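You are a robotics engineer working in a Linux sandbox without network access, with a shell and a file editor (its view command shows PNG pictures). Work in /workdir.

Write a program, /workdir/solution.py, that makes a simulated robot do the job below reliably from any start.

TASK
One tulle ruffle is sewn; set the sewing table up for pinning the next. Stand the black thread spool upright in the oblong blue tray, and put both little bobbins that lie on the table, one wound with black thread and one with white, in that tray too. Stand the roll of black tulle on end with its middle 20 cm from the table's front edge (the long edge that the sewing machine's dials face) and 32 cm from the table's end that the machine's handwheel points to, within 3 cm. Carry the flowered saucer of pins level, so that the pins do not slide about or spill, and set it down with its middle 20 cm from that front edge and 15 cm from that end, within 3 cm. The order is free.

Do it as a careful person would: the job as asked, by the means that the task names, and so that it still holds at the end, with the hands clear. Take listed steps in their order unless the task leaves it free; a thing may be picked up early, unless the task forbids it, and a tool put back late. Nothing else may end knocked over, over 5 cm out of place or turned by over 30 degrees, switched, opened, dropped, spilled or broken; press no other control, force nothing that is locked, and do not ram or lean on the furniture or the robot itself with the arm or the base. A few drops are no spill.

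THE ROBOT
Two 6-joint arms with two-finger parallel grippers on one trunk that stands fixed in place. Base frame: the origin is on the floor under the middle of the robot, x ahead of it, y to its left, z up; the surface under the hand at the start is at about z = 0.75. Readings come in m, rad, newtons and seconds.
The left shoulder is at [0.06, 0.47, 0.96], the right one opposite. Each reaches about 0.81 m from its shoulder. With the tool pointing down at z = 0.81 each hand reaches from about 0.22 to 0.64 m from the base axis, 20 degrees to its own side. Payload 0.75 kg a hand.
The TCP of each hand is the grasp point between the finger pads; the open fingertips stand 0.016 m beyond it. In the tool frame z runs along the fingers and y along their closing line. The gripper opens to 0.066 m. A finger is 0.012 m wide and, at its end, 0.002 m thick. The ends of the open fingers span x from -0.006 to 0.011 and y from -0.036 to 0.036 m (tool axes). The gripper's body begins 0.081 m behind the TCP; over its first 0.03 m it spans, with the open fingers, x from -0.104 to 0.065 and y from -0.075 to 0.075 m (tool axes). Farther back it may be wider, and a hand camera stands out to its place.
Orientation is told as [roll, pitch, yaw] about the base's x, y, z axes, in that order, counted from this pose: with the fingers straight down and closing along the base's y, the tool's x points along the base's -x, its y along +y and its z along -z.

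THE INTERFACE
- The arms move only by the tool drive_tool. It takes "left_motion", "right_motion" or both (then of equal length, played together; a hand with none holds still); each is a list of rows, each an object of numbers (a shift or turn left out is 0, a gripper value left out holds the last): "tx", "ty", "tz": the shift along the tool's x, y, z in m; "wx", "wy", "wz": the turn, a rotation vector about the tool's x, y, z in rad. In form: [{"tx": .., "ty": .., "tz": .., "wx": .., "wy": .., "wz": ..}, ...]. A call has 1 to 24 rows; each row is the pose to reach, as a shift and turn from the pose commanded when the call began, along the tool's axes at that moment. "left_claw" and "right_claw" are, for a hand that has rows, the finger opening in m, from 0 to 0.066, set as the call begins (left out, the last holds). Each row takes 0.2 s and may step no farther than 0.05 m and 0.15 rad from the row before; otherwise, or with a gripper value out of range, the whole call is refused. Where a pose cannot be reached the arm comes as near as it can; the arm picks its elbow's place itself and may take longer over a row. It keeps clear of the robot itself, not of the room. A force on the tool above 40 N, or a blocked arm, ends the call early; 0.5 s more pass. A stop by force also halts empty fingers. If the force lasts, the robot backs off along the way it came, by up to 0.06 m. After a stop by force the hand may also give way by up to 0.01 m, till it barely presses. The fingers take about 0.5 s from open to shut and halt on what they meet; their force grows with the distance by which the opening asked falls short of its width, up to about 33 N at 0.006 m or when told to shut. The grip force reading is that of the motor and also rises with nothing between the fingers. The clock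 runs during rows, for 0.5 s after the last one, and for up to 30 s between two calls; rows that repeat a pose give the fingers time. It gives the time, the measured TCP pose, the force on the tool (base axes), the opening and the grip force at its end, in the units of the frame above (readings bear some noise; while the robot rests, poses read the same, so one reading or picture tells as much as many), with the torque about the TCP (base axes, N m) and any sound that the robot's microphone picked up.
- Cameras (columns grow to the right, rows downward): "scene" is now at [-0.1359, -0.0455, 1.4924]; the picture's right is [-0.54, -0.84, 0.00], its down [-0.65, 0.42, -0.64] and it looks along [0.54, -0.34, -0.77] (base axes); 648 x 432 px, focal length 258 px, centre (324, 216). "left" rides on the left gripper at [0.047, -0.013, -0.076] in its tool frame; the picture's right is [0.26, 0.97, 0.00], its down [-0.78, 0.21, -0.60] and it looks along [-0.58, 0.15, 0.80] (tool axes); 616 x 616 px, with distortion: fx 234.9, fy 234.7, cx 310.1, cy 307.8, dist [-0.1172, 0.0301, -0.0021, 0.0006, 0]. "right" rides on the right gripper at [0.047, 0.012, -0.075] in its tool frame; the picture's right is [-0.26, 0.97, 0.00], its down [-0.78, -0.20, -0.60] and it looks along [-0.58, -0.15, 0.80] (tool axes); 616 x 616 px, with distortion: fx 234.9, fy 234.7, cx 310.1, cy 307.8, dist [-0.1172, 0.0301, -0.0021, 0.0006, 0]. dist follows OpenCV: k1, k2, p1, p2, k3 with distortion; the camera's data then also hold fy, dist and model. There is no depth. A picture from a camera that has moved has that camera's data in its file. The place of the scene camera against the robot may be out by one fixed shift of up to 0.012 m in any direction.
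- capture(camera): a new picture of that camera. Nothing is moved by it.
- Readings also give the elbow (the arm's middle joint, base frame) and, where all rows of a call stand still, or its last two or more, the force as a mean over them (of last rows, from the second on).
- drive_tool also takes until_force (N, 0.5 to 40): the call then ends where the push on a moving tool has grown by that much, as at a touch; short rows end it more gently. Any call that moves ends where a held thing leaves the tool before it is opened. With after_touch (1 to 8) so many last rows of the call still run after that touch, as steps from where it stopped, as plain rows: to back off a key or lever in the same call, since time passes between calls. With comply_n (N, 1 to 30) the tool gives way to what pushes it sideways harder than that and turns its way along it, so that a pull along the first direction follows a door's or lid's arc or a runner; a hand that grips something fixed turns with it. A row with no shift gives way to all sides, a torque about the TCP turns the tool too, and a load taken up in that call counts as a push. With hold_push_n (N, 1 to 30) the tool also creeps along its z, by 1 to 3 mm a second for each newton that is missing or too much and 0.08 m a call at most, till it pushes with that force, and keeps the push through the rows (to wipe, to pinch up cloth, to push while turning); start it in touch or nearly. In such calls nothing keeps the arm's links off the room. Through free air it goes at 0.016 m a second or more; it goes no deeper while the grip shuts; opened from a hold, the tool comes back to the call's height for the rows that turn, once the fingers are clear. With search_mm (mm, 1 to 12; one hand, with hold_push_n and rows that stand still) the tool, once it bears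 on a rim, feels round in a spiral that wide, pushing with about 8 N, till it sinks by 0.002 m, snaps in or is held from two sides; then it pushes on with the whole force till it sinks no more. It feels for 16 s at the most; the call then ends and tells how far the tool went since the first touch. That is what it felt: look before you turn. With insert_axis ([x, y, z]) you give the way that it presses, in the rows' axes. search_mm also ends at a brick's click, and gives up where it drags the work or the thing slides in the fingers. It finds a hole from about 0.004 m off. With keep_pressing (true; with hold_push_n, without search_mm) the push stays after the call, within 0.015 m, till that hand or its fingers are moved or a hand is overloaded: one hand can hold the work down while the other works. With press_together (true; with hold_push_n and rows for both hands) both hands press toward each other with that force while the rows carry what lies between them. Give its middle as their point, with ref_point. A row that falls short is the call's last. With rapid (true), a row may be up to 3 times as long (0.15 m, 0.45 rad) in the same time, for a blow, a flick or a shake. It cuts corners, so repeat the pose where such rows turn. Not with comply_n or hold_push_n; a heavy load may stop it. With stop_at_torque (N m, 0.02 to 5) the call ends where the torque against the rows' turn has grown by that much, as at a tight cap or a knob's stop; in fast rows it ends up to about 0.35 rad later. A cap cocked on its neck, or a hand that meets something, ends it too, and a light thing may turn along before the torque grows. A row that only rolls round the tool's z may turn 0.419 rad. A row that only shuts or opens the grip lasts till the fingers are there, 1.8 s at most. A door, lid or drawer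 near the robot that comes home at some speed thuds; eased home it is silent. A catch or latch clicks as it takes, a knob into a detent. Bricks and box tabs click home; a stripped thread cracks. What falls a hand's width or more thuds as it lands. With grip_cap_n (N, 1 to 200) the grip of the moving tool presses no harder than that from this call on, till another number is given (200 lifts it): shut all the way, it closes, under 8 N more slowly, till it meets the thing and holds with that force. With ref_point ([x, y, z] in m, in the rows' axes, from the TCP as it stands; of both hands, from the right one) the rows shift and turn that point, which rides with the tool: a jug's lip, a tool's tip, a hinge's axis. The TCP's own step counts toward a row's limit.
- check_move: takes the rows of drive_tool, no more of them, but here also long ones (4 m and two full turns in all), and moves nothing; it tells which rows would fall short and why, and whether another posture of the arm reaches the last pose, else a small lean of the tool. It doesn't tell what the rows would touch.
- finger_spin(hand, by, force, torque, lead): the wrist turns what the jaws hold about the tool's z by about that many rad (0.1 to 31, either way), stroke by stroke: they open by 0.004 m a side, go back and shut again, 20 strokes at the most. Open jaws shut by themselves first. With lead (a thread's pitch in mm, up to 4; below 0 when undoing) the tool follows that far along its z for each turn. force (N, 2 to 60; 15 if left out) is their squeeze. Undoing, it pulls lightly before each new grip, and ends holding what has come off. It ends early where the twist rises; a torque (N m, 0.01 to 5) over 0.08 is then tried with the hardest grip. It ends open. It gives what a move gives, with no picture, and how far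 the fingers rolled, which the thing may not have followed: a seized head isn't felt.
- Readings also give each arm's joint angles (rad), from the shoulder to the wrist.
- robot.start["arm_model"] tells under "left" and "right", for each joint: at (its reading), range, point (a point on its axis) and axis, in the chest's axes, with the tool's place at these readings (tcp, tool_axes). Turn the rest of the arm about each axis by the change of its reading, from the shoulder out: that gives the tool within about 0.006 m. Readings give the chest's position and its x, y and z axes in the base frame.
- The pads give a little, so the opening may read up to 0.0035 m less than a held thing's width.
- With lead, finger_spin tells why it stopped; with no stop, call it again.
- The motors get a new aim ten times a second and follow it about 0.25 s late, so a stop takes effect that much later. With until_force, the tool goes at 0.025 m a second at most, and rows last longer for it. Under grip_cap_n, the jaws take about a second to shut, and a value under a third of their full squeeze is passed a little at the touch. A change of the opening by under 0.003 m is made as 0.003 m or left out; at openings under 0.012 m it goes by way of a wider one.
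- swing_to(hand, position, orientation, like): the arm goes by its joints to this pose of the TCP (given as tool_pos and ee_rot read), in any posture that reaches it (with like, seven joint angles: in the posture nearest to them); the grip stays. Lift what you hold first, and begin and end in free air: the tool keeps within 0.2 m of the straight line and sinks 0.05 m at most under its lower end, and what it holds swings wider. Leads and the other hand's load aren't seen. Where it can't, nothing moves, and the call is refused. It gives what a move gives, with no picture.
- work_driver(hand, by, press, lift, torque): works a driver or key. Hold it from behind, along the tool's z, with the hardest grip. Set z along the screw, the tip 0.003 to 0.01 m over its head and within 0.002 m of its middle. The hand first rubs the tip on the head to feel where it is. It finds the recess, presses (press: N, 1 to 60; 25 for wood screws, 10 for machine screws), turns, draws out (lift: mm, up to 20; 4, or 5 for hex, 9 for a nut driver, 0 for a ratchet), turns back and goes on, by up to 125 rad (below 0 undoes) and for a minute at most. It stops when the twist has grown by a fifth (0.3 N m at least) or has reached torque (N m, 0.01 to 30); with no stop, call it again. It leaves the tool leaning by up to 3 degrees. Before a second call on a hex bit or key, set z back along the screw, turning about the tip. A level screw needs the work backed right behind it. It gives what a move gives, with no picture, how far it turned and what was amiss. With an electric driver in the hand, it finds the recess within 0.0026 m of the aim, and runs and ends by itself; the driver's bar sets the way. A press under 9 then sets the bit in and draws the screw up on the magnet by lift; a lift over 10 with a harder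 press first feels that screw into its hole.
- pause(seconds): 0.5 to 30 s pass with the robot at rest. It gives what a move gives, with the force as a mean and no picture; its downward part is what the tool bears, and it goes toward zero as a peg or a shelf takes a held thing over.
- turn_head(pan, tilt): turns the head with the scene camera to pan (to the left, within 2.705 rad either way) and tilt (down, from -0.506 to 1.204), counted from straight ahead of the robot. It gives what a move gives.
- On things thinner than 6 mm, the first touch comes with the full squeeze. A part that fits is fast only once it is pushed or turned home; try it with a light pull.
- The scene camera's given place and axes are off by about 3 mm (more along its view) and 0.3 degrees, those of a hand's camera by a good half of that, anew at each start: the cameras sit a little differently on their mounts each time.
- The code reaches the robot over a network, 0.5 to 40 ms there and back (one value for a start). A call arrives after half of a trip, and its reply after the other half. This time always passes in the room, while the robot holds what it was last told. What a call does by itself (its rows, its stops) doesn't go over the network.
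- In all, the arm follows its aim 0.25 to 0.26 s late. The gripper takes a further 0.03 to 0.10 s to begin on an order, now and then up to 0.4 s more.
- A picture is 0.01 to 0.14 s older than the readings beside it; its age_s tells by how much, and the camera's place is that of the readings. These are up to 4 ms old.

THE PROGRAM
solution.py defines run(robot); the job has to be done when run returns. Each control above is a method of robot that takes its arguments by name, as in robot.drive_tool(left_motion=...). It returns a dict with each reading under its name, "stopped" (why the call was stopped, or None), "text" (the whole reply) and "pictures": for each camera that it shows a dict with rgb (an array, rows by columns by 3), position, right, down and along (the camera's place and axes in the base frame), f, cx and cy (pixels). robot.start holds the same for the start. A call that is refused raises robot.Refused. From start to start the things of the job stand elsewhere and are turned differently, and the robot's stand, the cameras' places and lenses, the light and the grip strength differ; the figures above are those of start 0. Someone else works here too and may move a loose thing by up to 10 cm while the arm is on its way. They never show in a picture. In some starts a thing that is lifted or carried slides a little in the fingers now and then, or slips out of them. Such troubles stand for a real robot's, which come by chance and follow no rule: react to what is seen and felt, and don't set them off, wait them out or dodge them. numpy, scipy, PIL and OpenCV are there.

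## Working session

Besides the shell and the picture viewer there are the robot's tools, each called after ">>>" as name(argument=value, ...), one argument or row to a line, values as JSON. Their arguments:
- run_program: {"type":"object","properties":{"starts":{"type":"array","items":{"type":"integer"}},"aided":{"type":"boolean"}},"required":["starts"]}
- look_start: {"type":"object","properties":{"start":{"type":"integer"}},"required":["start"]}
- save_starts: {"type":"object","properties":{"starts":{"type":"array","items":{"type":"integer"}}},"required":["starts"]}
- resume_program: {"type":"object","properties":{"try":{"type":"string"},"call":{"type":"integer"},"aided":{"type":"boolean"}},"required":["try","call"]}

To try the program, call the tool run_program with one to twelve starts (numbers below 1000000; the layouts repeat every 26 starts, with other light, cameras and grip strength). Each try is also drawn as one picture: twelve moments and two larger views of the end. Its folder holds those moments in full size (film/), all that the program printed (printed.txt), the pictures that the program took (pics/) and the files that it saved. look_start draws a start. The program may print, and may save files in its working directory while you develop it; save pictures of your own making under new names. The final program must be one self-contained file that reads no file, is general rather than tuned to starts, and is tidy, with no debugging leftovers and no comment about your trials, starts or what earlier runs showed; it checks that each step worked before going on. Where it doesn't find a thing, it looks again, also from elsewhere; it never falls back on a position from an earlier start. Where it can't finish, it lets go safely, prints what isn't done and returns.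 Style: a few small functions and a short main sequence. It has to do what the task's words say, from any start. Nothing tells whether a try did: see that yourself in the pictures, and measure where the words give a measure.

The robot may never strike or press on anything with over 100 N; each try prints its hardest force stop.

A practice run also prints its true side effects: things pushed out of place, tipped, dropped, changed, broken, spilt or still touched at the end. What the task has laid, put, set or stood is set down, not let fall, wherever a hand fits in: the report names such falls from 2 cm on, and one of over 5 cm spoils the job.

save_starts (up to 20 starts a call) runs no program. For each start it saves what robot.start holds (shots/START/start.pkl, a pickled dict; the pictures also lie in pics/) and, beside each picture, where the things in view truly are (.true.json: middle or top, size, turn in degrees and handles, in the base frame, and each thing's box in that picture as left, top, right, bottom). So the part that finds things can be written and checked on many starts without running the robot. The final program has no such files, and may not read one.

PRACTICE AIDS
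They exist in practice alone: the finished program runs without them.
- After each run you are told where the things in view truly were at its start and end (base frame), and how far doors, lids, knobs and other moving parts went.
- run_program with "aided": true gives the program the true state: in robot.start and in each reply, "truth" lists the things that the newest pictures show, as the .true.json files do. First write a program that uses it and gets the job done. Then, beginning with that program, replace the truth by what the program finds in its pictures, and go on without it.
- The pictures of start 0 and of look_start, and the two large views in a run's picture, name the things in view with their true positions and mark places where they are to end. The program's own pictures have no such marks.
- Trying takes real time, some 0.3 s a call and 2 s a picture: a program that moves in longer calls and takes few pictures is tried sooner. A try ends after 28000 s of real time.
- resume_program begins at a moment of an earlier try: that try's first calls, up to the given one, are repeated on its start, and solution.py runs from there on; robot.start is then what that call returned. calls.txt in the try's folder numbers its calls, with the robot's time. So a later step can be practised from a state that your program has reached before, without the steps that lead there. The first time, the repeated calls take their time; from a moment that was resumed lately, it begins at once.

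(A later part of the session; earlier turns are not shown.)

>>> run_program(
  starts=[1000,1001,1002,1003,1004,1005,1006,1007,1008,1009,1010,1011],
  aided=false,
)

```text
start 1000: the program ran to its end; ended at 342 s after 186 calls; force stops 0; side effects: none; picture: runs/042_start1000/film.png
truly, at the start (base frame, m): thread spool middle [0.423, 0.261, 0.777], turned 139.0 degrees; bobbin tray top [0.267, 0.086, 0.752], turned -12.0 degrees; wound bobbin middle [0.433, -0.044, 0.756], turned -72.0 degrees; wound bobbin middle [0.373, 0.006, 0.756], turned 143.0 degrees; tulle roll middle [0.529, -0.253, 0.83], turned -47.0 degrees; sewing table front strip top [0.31, 0.348, 0.75], turned -90.0 degrees; flowered saucer middle [0.717, -0.309, 0.764], turned -50.0 degrees; bobbin tray middle [0.267, 0.086, 0.758], turned -12.0 degrees; thread spool middle [0.36, 0.298, 0.777], turned -90.0 degrees; gathered tulle ruffle middle [0.593, 0.02, 0.78], its own corners [[0.547, -0.068, 0.751], [0.554, 0.108, 0.786], [0.554, 0.118, 0.812], [0.546, -0.04, 0.816]], 44% lying open
truly, at the end (base frame, m): thread spool middle [0.255, 0.076, 0.781], turned 104.0 degrees; bobbin tray top [0.266, 0.084, 0.752], turned -12.0 degrees; wound bobbin middle [0.266, 0.055, 0.76], turned -6.0 degrees; wound bobbin middle [0.274, 0.108, 0.76], turned 97.0 degrees; tulle roll middle [0.361, -0.15, 0.83], turned -24.0 degrees; sewing table front strip top [0.31, 0.348, 0.75], turned -90.0 degrees; flowered saucer middle [0.361, -0.316, 0.764], turned -21.0 degrees; thread spool middle [0.36, 0.298, 0.777], turned -90.0 degrees; sewing pin middle [0.375, -0.314, 0.757], turned -51.0 degrees; sewing pin middle [0.343, -0.302, 0.757], turned 32.0 degrees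; sewing pin middle [0.349, -0.293, 0.757], turned -155.0 degrees; sewing machine plug middle [0.5, -0.465, 0.668], turned 0.0 degrees
truly, parts that move: stitch pattern dial turns from 0 (shut) to 180 (open) degrees: 0 at the start, 0 to 0 on the way, 0 at the end; stitch length dial turns from 0 (shut) to 180 (open) degrees: 60 at the start, 60 to 60 on the way, 60 at the end; speed slider slides from 22 (shut) to 44 (open) mm: 22 at the start, 22 to 22 on the way, 22 at the end; accessory drawer slides from 0 (shut) to 48 (open) mm: 0 at the start, 0 to 0 on the way, 0 at the end; handwheel turns from 0 (shut) to 360 (open) degrees: -0 at the start, -0 to -0 on the way, -0 at the end; starch spray trigger turns from 0 (shut) to 22 (open) degrees: -0 at the start, -0 to -0 on the way, -0 at the end; starch spray trigger turns from 0 (shut) to 22 (open) degrees: -0 at the start, -0 to -0 on the way, -0 at the end; starch spray trigger turns from 0 (shut) to 22 (open) degrees: -0 at the start, -0 to -0 on the way, -0 at the end
Setback: the bobbin is not where it was

start 1001: the program ran to its end; ended at 365 s after 203 calls; force stops 0; side effects: none; picture: runs/042_start1001/film.png
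truly, at the start (base frame, m): thread spool middle [0.359, 0.196, 0.777], turned -61.0 degrees; bobbin tray top [0.359, 0.075, 0.752], turned 14.0 degrees; wound bobbin middle [0.379, -0.091, 0.756], turned 79.0 degrees; wound bobbin middle [0.243, 0.04, 0.756], turned 129.0 degrees; tulle roll middle [0.531, -0.212, 0.83], turned -15.0 degrees; sewing table front strip top [0.31, 0.398, 0.75], turned -90.0 degrees; flowered saucer middle [0.71, -0.277, 0.764], turned -135.0 degrees; bobbin tray middle [0.359, 0.075, 0.758], turned 14.0 degrees; gathered tulle ruffle middle [0.593, 0.07, 0.78], its own corners [[0.547, -0.018, 0.751], [0.554, 0.158, 0.786], [0.554, 0.168, 0.812], [0.546, 0.01, 0.816]], 44% lying open; thread spool middle [0.36, 0.348, 0.777], turned -90.0 degrees
truly, at the end (base frame, m): thread spool middle [0.364, 0.079, 0.781], turned -74.0 degrees; bobbin tray top [0.366, 0.082, 0.752], turned 15.0 degrees; wound bobbin middle [0.375, 0.053, 0.76], turned 37.0 degrees; wound bobbin middle [0.359, 0.109, 0.76], turned 83.0 degrees; tulle roll middle [0.372, -0.101, 0.83], turned 8.0 degrees; sewing table front strip top [0.31, 0.398, 0.75], turned -90.0 degrees; flowered saucer middle [0.375, -0.273, 0.764], turned -105.0 degrees; thread spool middle [0.36, 0.348, 0.777], turned -90.0 degrees; sewing pin middle [0.364, -0.287, 0.757], turned 25.0 degrees; sewing pin middle [0.366, -0.269, 0.757], turned 178.0 degrees; sewing pin middle [0.368, -0.263, 0.757], turned -174.0 degrees; sewing pin middle [0.384, -0.258, 0.757], turned -52.0 degrees; sewing pin middle [0.393, -0.263, 0.757], turned 126.0 degrees; sewing machine plug middle [0.5, -0.415, 0.668], turned 0.0 degrees
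truly, parts that move: stitch pattern dial turns from 0 (shut) to 180 (open) degrees: 0 at the start, 0 to 0 on the way, 0 at the end; stitch length dial turns from 0 (shut) to 180 (open) degrees: 60 at the start, 60 to 60 on the way, 60 at the end; starch spray trigger turns from 0 (shut) to 22 (open) degrees: -0 at the start, -0 to -0 on the way, -0 at the end; handwheel turns from 0 (shut) to 360 (open) degrees: -0 at the start, -0 to -0 on the way, -0 at the end; starch spray trigger turns from 0 (shut) to 22 (open) degrees: -0 at the start, -0 to -0 on the way, -0 at the end; starch spray trigger turns from 0 (shut) to 22 (open) degrees: -0 at the start, -0 to -0 on the way, -0 at the end; power switch turns from -14 (shut) to 14 (open) degrees: 14 at the start, 14 to 14 on the way, 14 at the end

start 1002: the program ran to its end; ended at 340 s after 187 calls; force stops 0; side effects: none; picture: runs/042_start1002/film.png
truly, at the start (base frame, m): thread spool middle [0.302, 0.221, 0.777], turned -179.0 degrees; bobbin tray top [0.273, 0.05, 0.752], turned 19.0 degrees; wound bobbin middle [0.394, -0.052, 0.756], turned 63.0 degrees; wound bobbin middle [0.441, -0.007, 0.756], turned -107.0 degrees; tulle roll middle [0.534, -0.247, 0.83], turned -93.0 degrees; sewing table front strip top [0.31, 0.348, 0.75], turned -90.0 degrees; flowered saucer middle [0.706, -0.329, 0.764], turned 53.0 degrees; bobbin tray middle [0.273, 0.05, 0.758], turned 19.0 degrees; thread spool middle [0.36, 0.298, 0.777], turned -90.0 degrees; gathered tulle ruffle middle [0.593, 0.02, 0.78], its own corners [[0.547, -0.068, 0.751], [0.554, 0.108, 0.786], [0.554, 0.118, 0.812], [0.546, -0.04, 0.816]], 44% lying open
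truly, at the end (base frame, m): thread spool middle [0.263, 0.048, 0.781], turned 157.0 degrees; bobbin tray top [0.272, 0.049, 0.752], turned 19.0 degrees; wound bobbin middle [0.283, 0.023, 0.76], turned 131.0 degrees; wound bobbin middle [0.266, 0.082, 0.76], turned -57.0 degrees; tulle roll middle [0.375, -0.146, 0.83], turned -76.0 degrees; sewing table front strip top [0.31, 0.348, 0.75], turned -90.0 degrees; flowered saucer middle [0.374, -0.32, 0.764], turned 84.0 degrees; sewing pin middle [0.355, -0.338, 0.757], turned -50.0 degrees; sewing pin middle [0.365, -0.342, 0.757], turned 138.0 degrees; sewing pin middle [0.368, -0.315, 0.757], turned 46.0 degrees; thread spool middle [0.36, 0.298, 0.777], turned -90.0 degrees; sewing machine plug middle [0.5, -0.465, 0.668], turned 0.0 degrees
truly, parts that move: stitch pattern dial turns from 0 (shut) to 180 (open) degrees: 0 at the start, 0 to 0 on the way, 0 at the end; stitch length dial turns from 0 (shut) to 180 (open) degrees: 60 at the start, 60 to 60 on the way, 60 at the end; accessory drawer slides from 0 (shut) to 48 (open) mm: 0 at the start, 0 to 0 on the way, 0 at the end; reverse lever slides from 0 (shut) to 12 (open) mm: -0 at the start, -0 to -0 on the way, -0 at the end; handwheel turns from 0 (shut) to 360 (open) degrees: -0 at the start, -0 to -0 on the way, -0 at the end; starch spray trigger turns from 0 (shut) to 22 (open) degrees: -0 at the start, -0 to -0 on the way, -0 at the end; starch spray trigger turns from 0 (shut) to 22 (open) degrees: -0 at the start, -0 to -0 on the way, -0 at the end; starch spray trigger turns from 0 (shut) to 22 (open) degrees: -0 at the start, -0 to -0 on the way, -0 at the end

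start 1003: the program ran to its end; ended at 343 s after 186 calls; force stops 0; side effects: none; picture: runs/042_start1003/film.png
truly, at the start (base frame, m): thread spool middle [0.287, 0.18, 0.777], turned 163.0 degrees; bobbin tray top [0.27, 0.076, 0.752], turned -105.0 degrees; wound bobbin middle [0.385, -0.128, 0.756], turned -153.0 degrees; wound bobbin middle [0.308, -0.147, 0.756], turned -101.0 degrees; tulle roll middle [0.531, -0.277, 0.83], turned 138.0 degrees; sewing table front strip top [0.31, 0.348, 0.75], turned -90.0 degrees; flowered saucer middle [0.731, -0.345, 0.764], turned 13.0 degrees; bobbin tray middle [0.27, 0.076, 0.758], turned -105.0 degrees; gathered tulle ruffle middle [0.593, 0.02, 0.78], its own corners [[0.547, -0.068, 0.751], [0.554, 0.108, 0.786], [0.554, 0.118, 0.812], [0.546, -0.04, 0.816]], 44% lying open; thread spool middle [0.36, 0.298, 0.777], turned -90.0 degrees
truly, at the end (base frame, m): thread spool middle [0.269, 0.063, 0.781], turned 177.0 degrees; bobbin tray top [0.269, 0.075, 0.752], turned -105.0 degrees; wound bobbin middle [0.25, 0.084, 0.76], turned -122.0 degrees; wound bobbin middle [0.293, 0.081, 0.76], turned -82.0 degrees; tulle roll middle [0.362, -0.147, 0.83], turned 163.0 degrees; sewing table front strip top [0.31, 0.348, 0.75], turned -90.0 degrees; flowered saucer middle [0.369, -0.315, 0.764], turned 42.0 degrees; thread spool middle [0.36, 0.298, 0.777], turned -90.0 degrees; sewing pin middle [0.376, -0.295, 0.757], turned 169.0 degrees; sewing machine plug middle [0.5, -0.465, 0.668], turned 0.0 degrees
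truly, parts that move: stitch pattern dial turns from 0 (shut) to 180 (open) degrees: 0 at the start, 0 to 0 on the way, 0 at the end; stitch length dial turns from 0 (shut) to 180 (open) degrees: 60 at the start, 60 to 60 on the way, 60 at the end; starch spray trigger turns from 0 (shut) to 22 (open) degrees: -0 at the start, -0 to -0 on the way, -0 at the end; handwheel turns from 0 (shut) to 360 (open) degrees: -0 at the start, -0 to -0 on the way, -0 at the end; starch spray trigger turns from 0 (shut) to 22 (open) degrees: -0 at the start, -0 to -0 on the way, -0 at the end; starch spray trigger turns from 0 (shut) to 22 (open) degrees: -0 at the start, -0 to -0 on the way, -0 at the end; power switch turns from -14 (shut) to 14 (open) degrees: 14 at the start, 14 to 14 on the way, 14 at the end

start 1004: the program ran to its end; ended at 377 s after 216 calls; force stops 0; side effects: none; picture: runs/042_start1004/film.png
truly, at the start (base frame, m): thread spool middle [0.339, 0.185, 0.777], turned 56.0 degrees; bobbin tray top [0.339, 0.084, 0.752], turned -93.0 degrees; wound bobbin middle [0.226, 0.08, 0.756], turned 5.0 degrees; wound bobbin middle [0.304, -0.006, 0.756], turned 176.0 degrees; tulle roll middle [0.53, -0.294, 0.83], turned 30.0 degrees; sewing table front strip top [0.26, 0.348, 0.75], turned -90.0 degrees; flowered saucer middle [0.731, -0.228, 0.764], turned -90.0 degrees; bobbin tray middle [0.339, 0.084, 0.758], turned -93.0 degrees; gathered tulle ruffle middle [0.543, 0.02, 0.78], its own corners [[0.497, -0.068, 0.751], [0.504, 0.108, 0.786], [0.504, 0.118, 0.812], [0.496, -0.04, 0.816]], 44% lying open; thread spool middle [0.31, 0.298, 0.777], turned -90.0 degrees; stitch length dial middle [0.773, -0.081, 0.971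], turned to 60.0 degrees (shut 0.0, open 180.0)
truly, at the end (base frame, m): thread spool middle [0.346, 0.093, 0.781], turned 44.0 degrees; bobbin tray top [0.342, 0.084, 0.752], turned -93.0 degrees; wound bobbin middle [0.311, 0.087, 0.76], turned -6.0 degrees; wound bobbin middle [0.367, 0.069, 0.76], turned -95.0 degrees; tulle roll middle [0.319, -0.15, 0.83], turned 48.0 degrees; sewing table front strip top [0.26, 0.348, 0.75], turned -90.0 degrees; flowered saucer middle [0.315, -0.313, 0.764], turned -62.0 degrees; sewing pin middle [0.306, -0.325, 0.757], turned -105.0 degrees; sewing pin middle [0.315, -0.329, 0.757], turned 70.0 degrees; thread spool middle [0.31, 0.298, 0.777], turned -90.0 degrees; sewing pin middle [0.326, -0.321, 0.757], turned -92.0 degrees; sewing pin middle [0.335, -0.326, 0.757], turned 64.0 degrees; sewing pin middle [0.303, -0.312, 0.757], turned -142.0 degrees; sewing pin middle [0.323, -0.315, 0.757], turned -99.0 degrees; sewing pin middle [0.299, -0.306, 0.757], turned -136.0 degrees; sewing pin middle [0.317, -0.311, 0.757], turned 73.0 degrees
truly, parts that move: stitch length dial turns from 0 (shut) to 180 (open) degrees: 60 at the start, 60 to 60 on the way, 60 at the end; speed slider slides from 22 (shut) to 44 (open) mm: 22 at the start, 22 to 22 on the way, 22 at the end; reverse lever slides from 0 (shut) to 12 (open) mm: -0 at the start, -0 to -0 on the way, -0 at the end; accessory drawer slides from 0 (shut) to 48 (open) mm: 0 at the start, 0 to 0 on the way, 0 at the end; stitch pattern dial turns from 0 (shut) to 180 (open) degrees: 0 at the start, 0 to 0 on the way, 0 at the end; start stop button slides from 0 (shut) to 2 (open) mm: -0 at the start, -0 to -0 on the way, -0 at the end; bobbin cover slides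 from 0 (shut) to 34 (open) mm: 0 at the start, 0 to 0 on the way, 0 at the end; starch spray trigger turns from 0 (shut) to 22 (open) degrees: -0 at the start, -0 to -0 on the way, -0 at the end
Setback: the bobbin is not where it was
Setback: the bobbin is not where it was
Setback: the bobbin is not where it was

start 1005: the program ran to its end; ended at 309 s after 187 calls; force stops 0; side effects: none; picture: runs/042_start1005/film.png
truly, at the start (base frame, m): thread spool middle [0.258, 0.291, 0.777], turned 118.0 degrees; bobbin tray top [0.282, 0.16, 0.752], turned 46.0 degrees; wound bobbin middle [0.31, -0.022, 0.756], turned 25.0 degrees; wound bobbin middle [0.369, -0.08, 0.756], turned -136.0 degrees; tulle roll middle [0.528, -0.244, 0.83], turned -106.0 degrees; sewing table front strip top [0.26, 0.398, 0.75], turned -90.0 degrees; flowered saucer middle [0.679, -0.225, 0.764], turned -88.0 degrees; bobbin tray middle [0.282, 0.16, 0.758], turned 46.0 degrees; gathered tulle ruffle middle [0.543, 0.07, 0.78], its own corners [[0.497, -0.018, 0.751], [0.504, 0.158, 0.786], [0.504, 0.168, 0.812], [0.496, 0.01, 0.816]], 44% lying open; thread spool middle [0.31, 0.348, 0.777], turned -90.0 degrees; speed slider middle [0.78, 0.105, 0.959], slid to 0.022 (shut 0.022, open 0.044); reverse lever middle [0.776, 0.161, 0.976], slid to -0.0 (shut 0.0, open 0.012); stitch length dial middle [0.773, -0.031, 0.971], turned to 60.0 degrees (shut 0.0, open 180.0)
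truly, at the end (base frame, m): thread spool middle [0.289, 0.163, 0.781], turned 84.0 degrees; bobbin tray top [0.281, 0.157, 0.752], turned 46.0 degrees; wound bobbin middle [0.26, 0.178, 0.76], turned -64.0 degrees; wound bobbin middle [0.302, 0.135, 0.76], turned -110.0 degrees; tulle roll middle [0.328, -0.094, 0.83], turned -78.0 degrees; sewing table front strip top [0.26, 0.398, 0.75], turned -90.0 degrees; flowered saucer middle [0.326, -0.279, 0.764], turned -66.0 degrees; thread spool middle [0.31, 0.348, 0.777], turned -90.0 degrees; sewing pin middle [0.316, -0.292, 0.757], turned -108.0 degrees; sewing pin middle [0.324, -0.297, 0.757], turned 66.0 degrees; sewing pin middle [0.32, -0.29, 0.757], turned -108.0 degrees; sewing pin middle [0.336, -0.29, 0.757], turned -95.0 degrees; sewing pin middle [0.345, -0.295, 0.757], turned 61.0 degrees; sewing pin middle [0.314, -0.28, 0.757], turned -146.0 degrees; sewing pin middle [0.333, -0.284, 0.757], turned -102.0 degrees; sewing pin middle [0.31, -0.274, 0.757], turned -139.0 degrees
truly, parts that move: speed slider slides from 22 (shut) to 44 (open) mm: 22 at the start, 22 to 22 on the way, 22 at the end; reverse lever slides from 0 (shut) to 12 (open) mm: -0 at the start, -0 to -0 on the way, -0 at the end; stitch length dial turns from 0 (shut) to 180 (open) degrees: 60 at the start, 60 to 60 on the way, 60 at the end; stitch pattern dial turns from 0 (shut) to 180 (open) degrees: 0 at the start, 0 to 0 on the way, 0 at the end; power switch turns from -14 (shut) to 14 (open) degrees: 14 at the start, 14 to 14 on the way, 14 at the end; starch spray trigger turns from 0 (shut) to 22 (open) degrees: -0 at the start, -0 to -0 on the way, -0 at the end; handwheel turns from 0 (shut) to 360 (open) degrees: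 -0 at the start, -0 to -0 on the way, -0 at the end; starch spray trigger turns from 0 (shut) to 22 (open) degrees: -0 at the start, -0 to -0 on the way, -0 at the end

start 1006: the program ran to its end; ended at 306 s after 180 calls; force stops 0; side effects: none; picture: runs/042_start1006/film.png
truly, at the start (base frame, m): thread spool middle [0.236, 0.154, 0.777], turned 52.0 degrees; bobbin tray top [0.317, 0.129, 0.752], turned 172.0 degrees; wound bobbin middle [0.237, 0.092, 0.756], turned -37.0 degrees; wound bobbin middle [0.231, -0.02, 0.756], turned 120.0 degrees; tulle roll middle [0.476, -0.264, 0.83], turned 146.0 degrees; sewing table front strip top [0.26, 0.348, 0.75], turned -90.0 degrees; flowered saucer middle [0.667, -0.306, 0.764], turned -132.0 degrees; bobbin tray middle [0.317, 0.129, 0.758], turned 172.0 degrees; gathered tulle ruffle middle [0.543, 0.021, 0.78], its own corners [[0.497, -0.067, 0.751], [0.504, 0.108, 0.786], [0.504, 0.118, 0.812], [0.496, -0.04, 0.816]], 44% lying open; thread spool middle [0.31, 0.298, 0.777], turned -90.0 degrees; starch spray trigger middle [0.852, -0.361, 0.94], turned to -0.0 degrees (shut 0.0, open 22.0); oil bottle cap middle [0.851, -0.319, 0.883], turned -148.0 degrees; machine oil bottle middle [0.851, -0.319, 0.818], turned -148.0 degrees; stitch length dial middle [0.773, -0.081, 0.971], turned to 60.0 degrees (shut 0.0, open 180.0); speed slider middle [0.78, 0.055, 0.959], slid to 0.022 (shut 0.022, open 0.044); reverse lever middle [0.776, 0.111, 0.976], slid to -0.0 (shut 0.0, open 0.012)
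truly, at the end (base frame, m): thread spool middle [0.331, 0.123, 0.781], turned 37.0 degrees; bobbin tray top [0.321, 0.129, 0.752], turned 171.0 degrees; wound bobbin middle [0.329, 0.157, 0.76], turned -96.0 degrees; wound bobbin middle [0.311, 0.099, 0.76], turned 14.0 degrees; tulle roll middle [0.319, -0.151, 0.83], turned 158.0 degrees; sewing table front strip top [0.26, 0.348, 0.75], turned -90.0 degrees; flowered saucer middle [0.324, -0.323, 0.764], turned -88.0 degrees; sewing pin middle [0.313, -0.317, 0.757], turned -167.0 degrees; sewing pin middle [0.312, -0.31, 0.757], turned -161.0 degrees; sewing pin middle [0.318, -0.312, 0.757], turned 15.0 degrees; thread spool middle [0.31, 0.298, 0.777], turned -90.0 degrees; sewing pin middle [0.329, -0.301, 0.757], turned -34.0 degrees; sewing pin middle [0.34, -0.303, 0.757], turned 138.0 degrees; sewing machine plug middle [0.45, -0.465, 0.668], turned 0.0 degrees
truly, parts that move: starch spray trigger turns from 0 (shut) to 22 (open) degrees: -0 at the start, -0 to -0 on the way, -0 at the end; stitch length dial turns from 0 (shut) to 180 (open) degrees: 60 at the start, 60 to 60 on the way, 60 at the end; speed slider slides from 22 (shut) to 44 (open) mm: 22 at the start, 22 to 22 on the way, 22 at the end; reverse lever slides from 0 (shut) to 12 (open) mm: -0 at the start, -0 to -0 on the way, -0 at the end; accessory drawer slides from 0 (shut) to 48 (open) mm: 0 at the start, 0 to 0 on the way, 0 at the end; stitch pattern dial turns from 0 (shut) to 180 (open) degrees: 0 at the start, 0 to 0 on the way, 0 at the end; power switch turns from -14 (shut) to 14 (open) degrees: 14 at the start, 14 to 14 on the way, 14 at the end; handwheel turns from 0 (shut) to 360 (open) degrees: -0 at the start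, -0 to -0 on the way, -0 at the end

start 1007: the program ran to its end; ended at 348 s after 188 calls; force stops 0; side effects: none; picture: runs/042_start1007/film.png
truly, at the start (base frame, m): thread spool middle [0.269, 0.107, 0.777], turned -7.0 degrees; bobbin tray top [0.328, 0.026, 0.752], turned -110.0 degrees; wound bobbin middle [0.38, -0.081, 0.756], turned 70.0 degrees; wound bobbin middle [0.258, -0.178, 0.756], turned -138.0 degrees; tulle roll middle [0.57, -0.304, 0.83], turned -115.0 degrees; sewing table front strip top [0.26, 0.298, 0.75], turned -90.0 degrees; flowered saucer middle [0.732, -0.278, 0.764], turned -90.0 degrees; bobbin tray middle [0.328, 0.026, 0.758], turned -110.0 degrees; gathered tulle ruffle middle [0.543, -0.029, 0.78], its own corners [[0.497, -0.117, 0.751], [0.504, 0.058, 0.786], [0.504, 0.068, 0.812], [0.496, -0.09, 0.816]], 44% lying open; thread spool middle [0.31, 0.248, 0.777], turned -90.0 degrees; speed slider middle [0.78, 0.005, 0.959], slid to 0.022 (shut 0.022, open 0.044); reverse lever middle [0.776, 0.061, 0.976], slid to -0.0 (shut 0.0, open 0.012); stitch length dial middle [0.773, -0.131, 0.971], turned to 60.0 degrees (shut 0.0, open 180.0); stitch pattern dial middle [0.772, -0.134, 0.873], turned to 0.0 degrees (shut 0.0, open 180.0)
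truly, at the end (base frame, m): thread spool middle [0.291, 0.019, 0.781], turned -51.0 degrees; bobbin tray top [0.325, 0.021, 0.752], turned -110.0 degrees; wound bobbin middle [0.348, 0.003, 0.76], turned 81.0 degrees; wound bobbin middle [0.316, 0.04, 0.76], turned -164.0 degrees; tulle roll middle [0.323, -0.204, 0.83], turned -103.0 degrees; sewing table front strip top [0.26, 0.298, 0.75], turned -90.0 degrees; flowered saucer middle [0.336, -0.364, 0.764], turned -48.0 degrees; thread spool middle [0.31, 0.248, 0.777], turned -90.0 degrees
truly, parts that move: speed slider slides from 22 (shut) to 44 (open) mm: 22 at the start, 22 to 22 on the way, 22 at the end; reverse lever slides from 0 (shut) to 12 (open) mm: -0 at the start, -0 to -0 on the way, -0 at the end; stitch length dial turns from 0 (shut) to 180 (open) degrees: 60 at the start, 60 to 60 on the way, 60 at the end; stitch pattern dial turns from 0 (shut) to 180 (open) degrees: 0 at the start, 0 to 0 on the way, 0 at the end; accessory drawer slides from 0 (shut) to 48 (open) mm: 0 at the start, 0 to 0 on the way, 0 at the end; starch spray trigger turns from 0 (shut) to 22 (open) degrees: -0 at the start, -0 to -0 on the way, -0 at the end; handwheel turns from 0 (shut) to 360 (open) degrees: -0 at the start, -0 to -0 on the way, -0 at the end; starch spray trigger turns from 0 (shut) to 22 (open) degrees: -0 at the start, -0 to -0 on the way, -0 at the end

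start 1008: the program ran to its end; ended at 383 s after 217 calls; force stops 0; side effects: none; picture: runs/042_start1008/film.png
truly, at the start (base frame, m): thread spool middle [0.361, 0.282, 0.777], turned -163.0 degrees; bobbin tray top [0.268, 0.146, 0.752], turned 55.0 degrees; wound bobbin middle [0.327, -0.021, 0.756], turned -56.0 degrees; wound bobbin middle [0.37, -0.021, 0.756], turned 113.0 degrees; tulle roll middle [0.539, -0.223, 0.83], turned -105.0 degrees; sewing table front strip top [0.31, 0.398, 0.75], turned -90.0 degrees; flowered saucer middle [0.718, -0.276, 0.764], turned 53.0 degrees; bobbin tray middle [0.268, 0.146, 0.758], turned 55.0 degrees; gathered tulle ruffle middle [0.593, 0.07, 0.78], its own corners [[0.547, -0.018, 0.751], [0.554, 0.158, 0.786], [0.554, 0.168, 0.812], [0.546, 0.01, 0.816]], 44% lying open; thread spool middle [0.36, 0.348, 0.777], turned -90.0 degrees
truly, at the end (base frame, m): thread spool middle [0.259, 0.134, 0.781], turned 157.0 degrees; bobbin tray top [0.265, 0.14, 0.752], turned 55.0 degrees; wound bobbin middle [0.238, 0.16, 0.76], turned -137.0 degrees; wound bobbin middle [0.29, 0.125, 0.76], turned 169.0 degrees; tulle roll middle [0.378, -0.101, 0.83], turned -80.0 degrees; sewing table front strip top [0.31, 0.398, 0.75], turned -90.0 degrees; flowered saucer middle [0.38, -0.273, 0.764], turned 85.0 degrees; thread spool middle [0.36, 0.348, 0.777], turned -90.0 degrees; sewing pin middle [0.362, -0.29, 0.757], turned -49.0 degrees; sewing pin middle [0.372, -0.293, 0.757], turned 139.0 degrees; sewing pin middle [0.384, -0.283, 0.757], turned -170.0 degrees; sewing pin middle [0.366, -0.261, 0.757], turned -133.0 degrees; sewing pin middle [0.369, -0.25, 0.757], turned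 -146.0 degrees; sewing machine plug middle [0.5, -0.415, 0.668], turned 0.0 degrees
truly, parts that move: stitch length dial turns from 0 (shut) to 180 (open) degrees: 60 at the start, 60 to 60 on the way, 60 at the end; starch spray trigger turns from 0 (shut) to 22 (open) degrees: -0 at the start, -0 to -0 on the way, -0 at the end; stitch pattern dial turns from 0 (shut) to 180 (open) degrees: 0 at the start, 0 to 0 on the way, 0 at the end; handwheel turns from 0 (shut) to 360 (open) degrees: -0 at the start, -0 to -0 on the way, -0 at the end; starch spray trigger turns from 0 (shut) to 22 (open) degrees: -0 at the start, -0 to -0 on the way, -0 at the end; starch spray trigger turns from 0 (shut) to 22 (open) degrees: -0 at the start, -0 to -0 on the way, -0 at the end; power switch turns from -14 (shut) to 14 (open) degrees: 14 at the start, 14 to 14 on the way, 14 at the end
Setback: the bobbin is not where it was

start 1009: the program ran to its end; ended at 337 s after 190 calls; force stops 0; side effects: none; picture: runs/042_start1009/film.png
truly, at the start (base frame, m): thread spool middle [0.275, 0.16, 0.777], turned -129.0 degrees; bobbin tray top [0.278, 0.058, 0.752], turned -95.0 degrees; wound bobbin middle [0.291, -0.013, 0.756], turned 177.0 degrees; wound bobbin middle [0.27, -0.079, 0.756], turned -2.0 degrees; tulle roll middle [0.561, -0.295, 0.83], turned -43.0 degrees; sewing table front strip top [0.26, 0.348, 0.75], turned -90.0 degrees; flowered saucer middle [0.731, -0.228, 0.764], turned -90.0 degrees; bobbin tray middle [0.278, 0.058, 0.758], turned -95.0 degrees; gathered tulle ruffle middle [0.543, 0.02, 0.78], its own corners [[0.497, -0.068, 0.751], [0.504, 0.108, 0.786], [0.504, 0.118, 0.812], [0.496, -0.04, 0.816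]], 44% lying open; thread spool middle [0.31, 0.298, 0.777], turned -90.0 degrees; starch spray trigger middle [0.852, -0.361, 0.94], turned to -0.0 degrees (shut 0.0, open 22.0)
truly, at the end (base frame, m): thread spool middle [0.281, 0.065, 0.781], turned -136.0 degrees; bobbin tray top [0.278, 0.057, 0.752], turned -95.0 degrees; wound bobbin middle [0.247, 0.06, 0.76], turned 105.0 degrees; wound bobbin middle [0.295, 0.043, 0.76], turned -44.0 degrees; tulle roll middle [0.33, -0.145, 0.83], turned -17.0 degrees; sewing table front strip top [0.26, 0.348, 0.75], turned -90.0 degrees; flowered saucer middle [0.314, -0.323, 0.764], turned -62.0 degrees; sewing pin middle [0.305, -0.336, 0.757], turned -105.0 degrees; sewing pin middle [0.314, -0.34, 0.757], turned 70.0 degrees; sewing pin middle [0.309, -0.334, 0.757], turned -105.0 degrees; sewing pin middle [0.326, -0.332, 0.757], turned -92.0 degrees; sewing pin middle [0.334, -0.336, 0.757], turned 65.0 degrees; sewing pin middle [0.303, -0.323, 0.757], turned -142.0 degrees; sewing pin middle [0.322, -0.326, 0.757], turned -99.0 degrees; sewing pin middle [0.298, -0.316, 0.757], turned -135.0 degrees; thread spool middle [0.31, 0.298, 0.777], turned -90.0 degrees
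truly, parts that move: starch spray trigger turns from 0 (shut) to 22 (open) degrees: -0 at the start, -0 to -0 on the way, -0 at the end; starch spray trigger turns from 0 (shut) to 22 (open) degrees: -0 at the start, -0 to -0 on the way, -0 at the end; stitch length dial turns from 0 (shut) to 180 (open) degrees: 60 at the start, 60 to 60 on the way, 60 at the end; handwheel turns from 0 (shut) to 360 (open) degrees: -0 at the start, -0 to -0 on the way, -0 at the end; stitch pattern dial turns from 0 (shut) to 180 (open) degrees: 0 at the start, 0 to 0 on the way, 0 at the end; starch spray trigger turns from 0 (shut) to 22 (open) degrees: -0 at the start, -0 to -0 on the way, -0 at the end; power switch turns from -14 (shut) to 14 (open) degrees: 14 at the start, 14 to 14 on the way, 14 at the end

start 1010: the program ran to its end; ended at 426 s after 248 calls; force stops 0; side effects: none; picture: runs/042_start1010/film.png
truly, at the start (base frame, m): thread spool middle [0.403, 0.283, 0.777], turned 12.0 degrees; bobbin tray top [0.36, 0.14, 0.752], turned -62.0 degrees; wound bobbin middle [0.434, -0.042, 0.756], turned -171.0 degrees; wound bobbin middle [0.252, 0.105, 0.756], turned -23.0 degrees; tulle roll middle [0.561, -0.244, 0.83], turned -62.0 degrees; sewing table front strip top [0.31, 0.398, 0.75], turned -90.0 degrees; flowered saucer middle [0.723, -0.244, 0.764], turned 97.0 degrees; bobbin tray middle [0.36, 0.14, 0.758], turned -62.0 degrees; thread spool middle [0.36, 0.348, 0.777], turned -90.0 degrees; gathered tulle ruffle middle [0.593, 0.07, 0.78], its own corners [[0.547, -0.018, 0.751], [0.554, 0.158, 0.786], [0.554, 0.168, 0.812], [0.546, 0.01, 0.816]], 44% lying open
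truly, at the end (base frame, m): thread spool middle [0.357, 0.143, 0.781], turned -30.0 degrees; bobbin tray top [0.363, 0.136, 0.752], turned -62.0 degrees; wound bobbin middle [0.383, 0.149, 0.76], turned 125.0 degrees; wound bobbin middle [0.335, 0.119, 0.76], turned 12.0 degrees; tulle roll middle [0.365, -0.108, 0.83], turned -73.0 degrees; sewing table front strip top [0.31, 0.398, 0.75], turned -90.0 degrees; flowered saucer middle [0.368, -0.269, 0.764], turned 127.0 degrees; thread spool middle [0.36, 0.348, 0.777], turned -90.0 degrees; sewing pin middle [0.366, -0.294, 0.757], turned -8.0 degrees; sewing pin middle [0.376, -0.29, 0.757], turned -179.0 degrees; sewing pin middle [0.351, -0.269, 0.757], turned -93.0 degrees; sewing pin middle [0.366, -0.271, 0.757], turned -97.0 degrees; sewing pin middle [0.36, -0.267, 0.757], turned 90.0 degrees; sewing pin middle [0.346, -0.259, 0.757], turned -107.0 degrees; sewing pin middle [0.355, -0.262, 0.757], turned 97.0 degrees; sewing pin middle [0.379, -0.267, 0.757], turned 49.0 degrees
truly, parts that move: stitch pattern dial turns from 0 (shut) to 180 (open) degrees: 0 at the start, 0 to 0 on the way, 0 at the end; stitch length dial turns from 0 (shut) to 180 (open) degrees: 60 at the start, 60 to 60 on the way, 60 at the end; power switch turns from -14 (shut) to 14 (open) degrees: 14 at the start, 14 to 14 on the way, 14 at the end; accessory drawer slides from 0 (shut) to 48 (open) mm: 0 at the start, 0 to 0 on the way, 0 at the end; bobbin cover slides from 0 (shut) to 34 (open) mm: 0 at the start, 0 to 0 on the way, 0 at the end; handwheel turns from 0 (shut) to 360 (open) degrees: -0 at the start, -0 to -0 on the way, -0 at the end; starch spray trigger turns from 0 (shut) to 22 (open) degrees: -0 at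 the start, -0 to -0 on the way, -0 at the end
Setback: the bobbin is not where it was

start 1011: the program ran to its end; ended at 398 s after 228 calls; force stops 0; side effects: none; picture: runs/042_start1011/film.png
truly, at the start (base frame, m): thread spool middle [0.433, 0.193, 0.777], turned 15.0 degrees; bobbin tray top [0.36, 0.036, 0.752], turned 90.0 degrees; wound bobbin middle [0.353, -0.195, 0.756], turned 108.0 degrees; wound bobbin middle [0.375, -0.038, 0.756], turned -171.0 degrees; tulle roll middle [0.526, -0.355, 0.83], turned 116.0 degrees; sewing table front strip top [0.31, 0.298, 0.75], turned -90.0 degrees; flowered saucer middle [0.727, -0.341, 0.764], turned -168.0 degrees; bobbin tray middle [0.36, 0.036, 0.758], turned 90.0 degrees; gathered tulle ruffle middle [0.593, -0.029, 0.78], its own corners [[0.547, -0.117, 0.751], [0.554, 0.058, 0.786], [0.554, 0.068, 0.812], [0.546, -0.09, 0.816]], 44% lying open; thread spool middle [0.36, 0.248, 0.777], turned -90.0 degrees
truly, at the end (base frame, m): thread spool middle [0.352, 0.047, 0.781], turned -32.0 degrees; bobbin tray top [0.358, 0.034, 0.752], turned 89.0 degrees; wound bobbin middle [0.374, 0.029, 0.76], turned 156.0 degrees; wound bobbin middle [0.33, 0.026, 0.76], turned -160.0 degrees; tulle roll middle [0.368, -0.198, 0.83], turned 133.0 degrees; sewing table front strip top [0.31, 0.298, 0.75], turned -90.0 degrees; flowered saucer middle [0.373, -0.368, 0.764], turned -123.0 degrees; thread spool middle [0.36, 0.248, 0.777], turned -90.0 degrees
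truly, parts that move: accessory drawer slides from 0 (shut) to 48 (open) mm: 0 at the start, 0 to 0 on the way, 0 at the end; start stop button slides from 0 (shut) to 2 (open) mm: -0 at the start, -0 to -0 on the way, -0 at the end; reverse lever slides from 0 (shut) to 12 (open) mm: -0 at the start, -0 to -0 on the way, -0 at the end; bobbin cover slides from 0 (shut) to 34 (open) mm: 0 at the start, 0 to 0 on the way, 0 at the end; starch spray trigger turns from 0 (shut) to 22 (open) degrees: -0 at the start, -0 to -0 on the way, -0 at the end; stitch length dial turns from 0 (shut) to 180 (open) degrees: 60 at the start, 60 to 60 on the way, 60 at the end; stitch pattern dial turns from 0 (shut) to 180 (open) degrees: 0 at the start, 0 to 0 on the way, 0 at the end; handwheel turns from 0 (shut) to 360 (open) degrees: -0 at the start, -0 to -0 on the way, -0 at the end
```

```bash
cd /workdir; ls runs/042_start1000 runs/042_start1000/pics | head -20; cat runs/042_start10*/printed.txt; ls runs/042_start1000/pics | tail -6
```

```text
runs/042_start1000:
calls.txt
film
film.png
pics
printed.txt
solution.py

runs/042_start1000/pics:
000_left.json
000_left.png
000_right.json
000_right.png
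000_scene.json
000_scene.png
005_scene.json
005_scene.png
006_scene.json
006_scene.png
010_scene.json
Setback: the bobbin is not where it was
Setback: the bobbin is not where it was
Setback: the bobbin is not where it was
Setback: the bobbin is not where it was
Setback: the bobbin is not where it was
Setback: the bobbin is not where it was
215_left.json
215_left.png
217_scene.json
217_scene.png
218_scene.json
218_scene.png
```

View /workdir/runs/042_start1007/film.png

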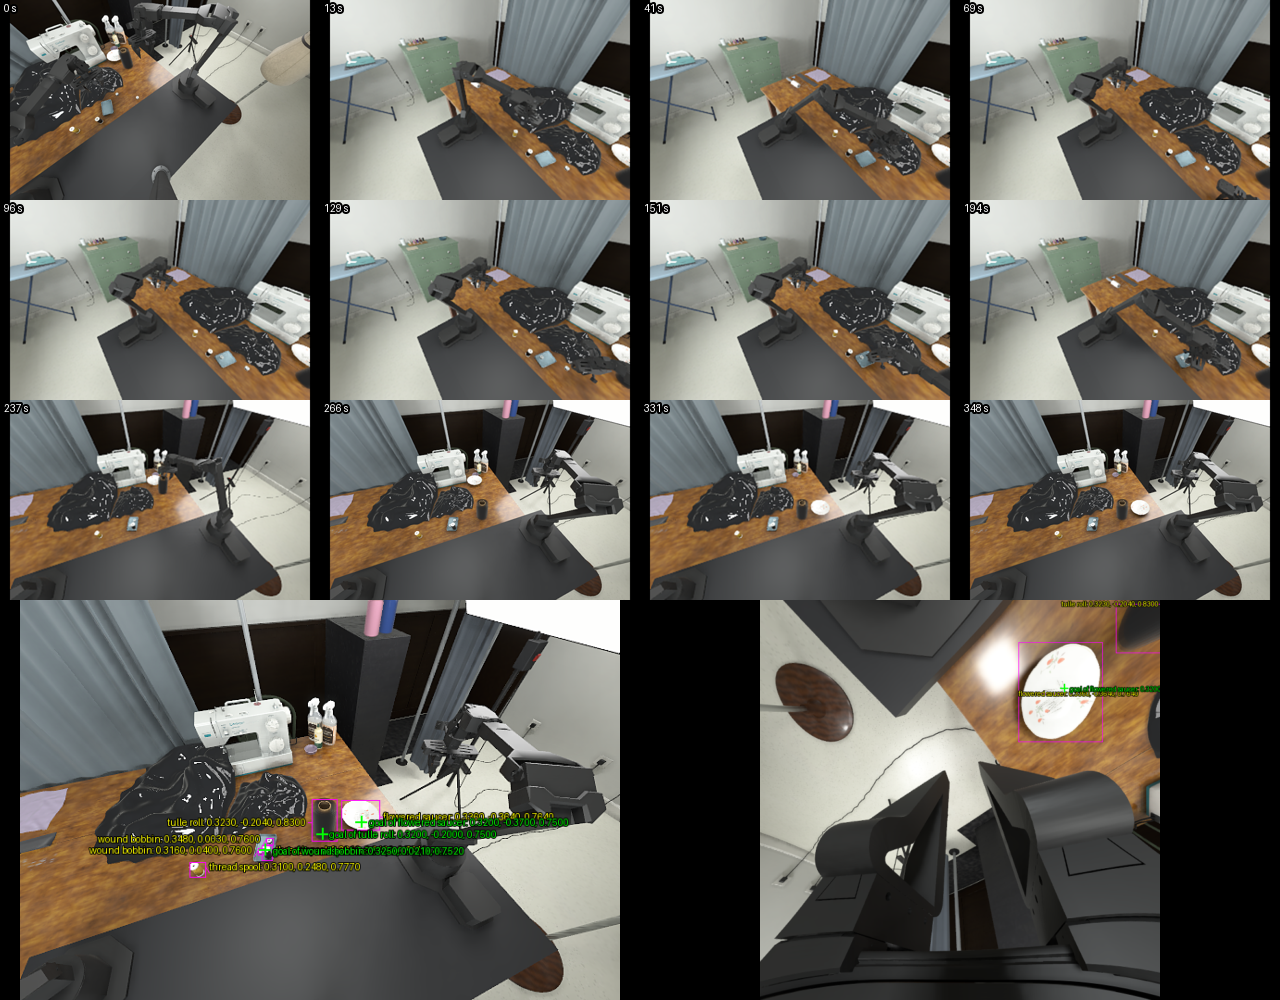

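```bash
cd /workdir; md5sum solution.py; for s in 1007 1011; do echo "== $s"; ls runs/042_start$s; ls runs/042_start$s/pics/*.png | tail -12; echo; tail -15 runs/042_start$s/printed.txt; tail -22 runs/042_start$s/calls.txt | cut -c1-160; done
```

```text
4cb0605e0a97f5ede436cf991c9dfed0  solution.py
== 1007
calls.txt
film
film.png
pics
printed.txt
solution.py
runs/042_start1007/pics/190_right.png
runs/042_start1007/pics/192_right.png
runs/042_start1007/pics/194_right.png
runs/042_start1007/pics/196_right.png
runs/042_start1007/pics/199_right.png
runs/042_start1007/pics/201_right.png
runs/042_start1007/pics/203_right.png
runs/042_start1007/pics/205_right.png
runs/042_start1007/pics/214_scene.png
runs/042_start1007/pics/217_left.png
runs/042_start1007/pics/220_scene.png
runs/042_start1007/pics/221_scene.png

167 314.1 s capture
168 315.9 s drive_tool
169 316.0 s capture
170 317.8 s drive_tool
171 317.9 s capture
172 319.7 s drive_tool
173 319.7 s capture
174 320.9 s drive_tool
175 321.9 s drive_tool
176 323.0 s drive_tool
177 324.1 s drive_tool
178 326.9 s drive_tool
179 329.6 s drive_tool
180 331.2 s swing_to
181 331.2 s capture
182 335.8 s drive_tool
183 339.1 s drive_tool
184 339.1 s capture
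185 343.0 s drive_tool
186 346.6 s drive_tool
187 346.6 s capture
188 347.6 s capture
== 1011
calls.txt
film
film.png
pics
printed.txt
solution.py
runs/042_start1011/pics/228_right.png
runs/042_start1011/pics/230_right.png
runs/042_start1011/pics/232_right.png
runs/042_start1011/pics/236_right.png
runs/042_start1011/pics/238_right.png
runs/042_start1011/pics/240_right.png
runs/042_start1011/pics/243_right.png
runs/042_start1011/pics/245_right.png
runs/042_start1011/pics/253_scene.png
runs/042_start1011/pics/256_left.png
runs/042_start1011/pics/259_scene.png
runs/042_start1011/pics/260_scene.png

207 360.3 s capture
208 363.8 s drive_tool
209 363.8 s capture
210 366.8 s drive_tool
211 366.8 s capture
212 368.5 s drive_tool
213 368.5 s capture
214 370.5 s drive_tool
215 371.4 s drive_tool
216 372.4 s drive_tool
217 373.3 s drive_tool
218 376.1 s drive_tool
219 378.8 s drive_tool
220 380.6 s swing_to
221 380.6 s capture
222 385.1 s drive_tool
223 388.7 s drive_tool
224 388.7 s capture
225 392.9 s drive_tool
226 396.4 s drive_tool
227 396.5 s capture
228 397.8 s capture
```

```bash
cd /workdir; python3 - <<'E'
from PIL import Image
a=[Image.open(p).convert('RGB') for p in ['runs/042_start1007/pics/205_right.png','runs/042_start1007/pics/217_left.png','runs/042_start1011/pics/245_right.png','runs/042_start1011/pics/256_left.png']]
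W=Image.new('RGB',(1232,1232))
for i,im in enumerate(a): W.paste(im,((i%2)*616,(i//2)*616))
W.save('/tmp/pins_check.png')
E
ls -la runs/042_start1007/printed.txt runs/042_start1011/printed.txt; ls runs/042_start1007/film
```

```text
-rw-r--r-- 1 agent agent 0 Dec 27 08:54 runs/042_start1007/printed.txt
-rw-r--r-- 1 agent agent 0 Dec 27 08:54 runs/042_start1011/printed.txt
00_0s.png
01_13s.png
02_41s.png
03_69s.png
04_96s.png
05_129s.png
06_151s.png
07_194s.png
08_237s.png
09_266s.png
10_331s.png
11_348s.png
```

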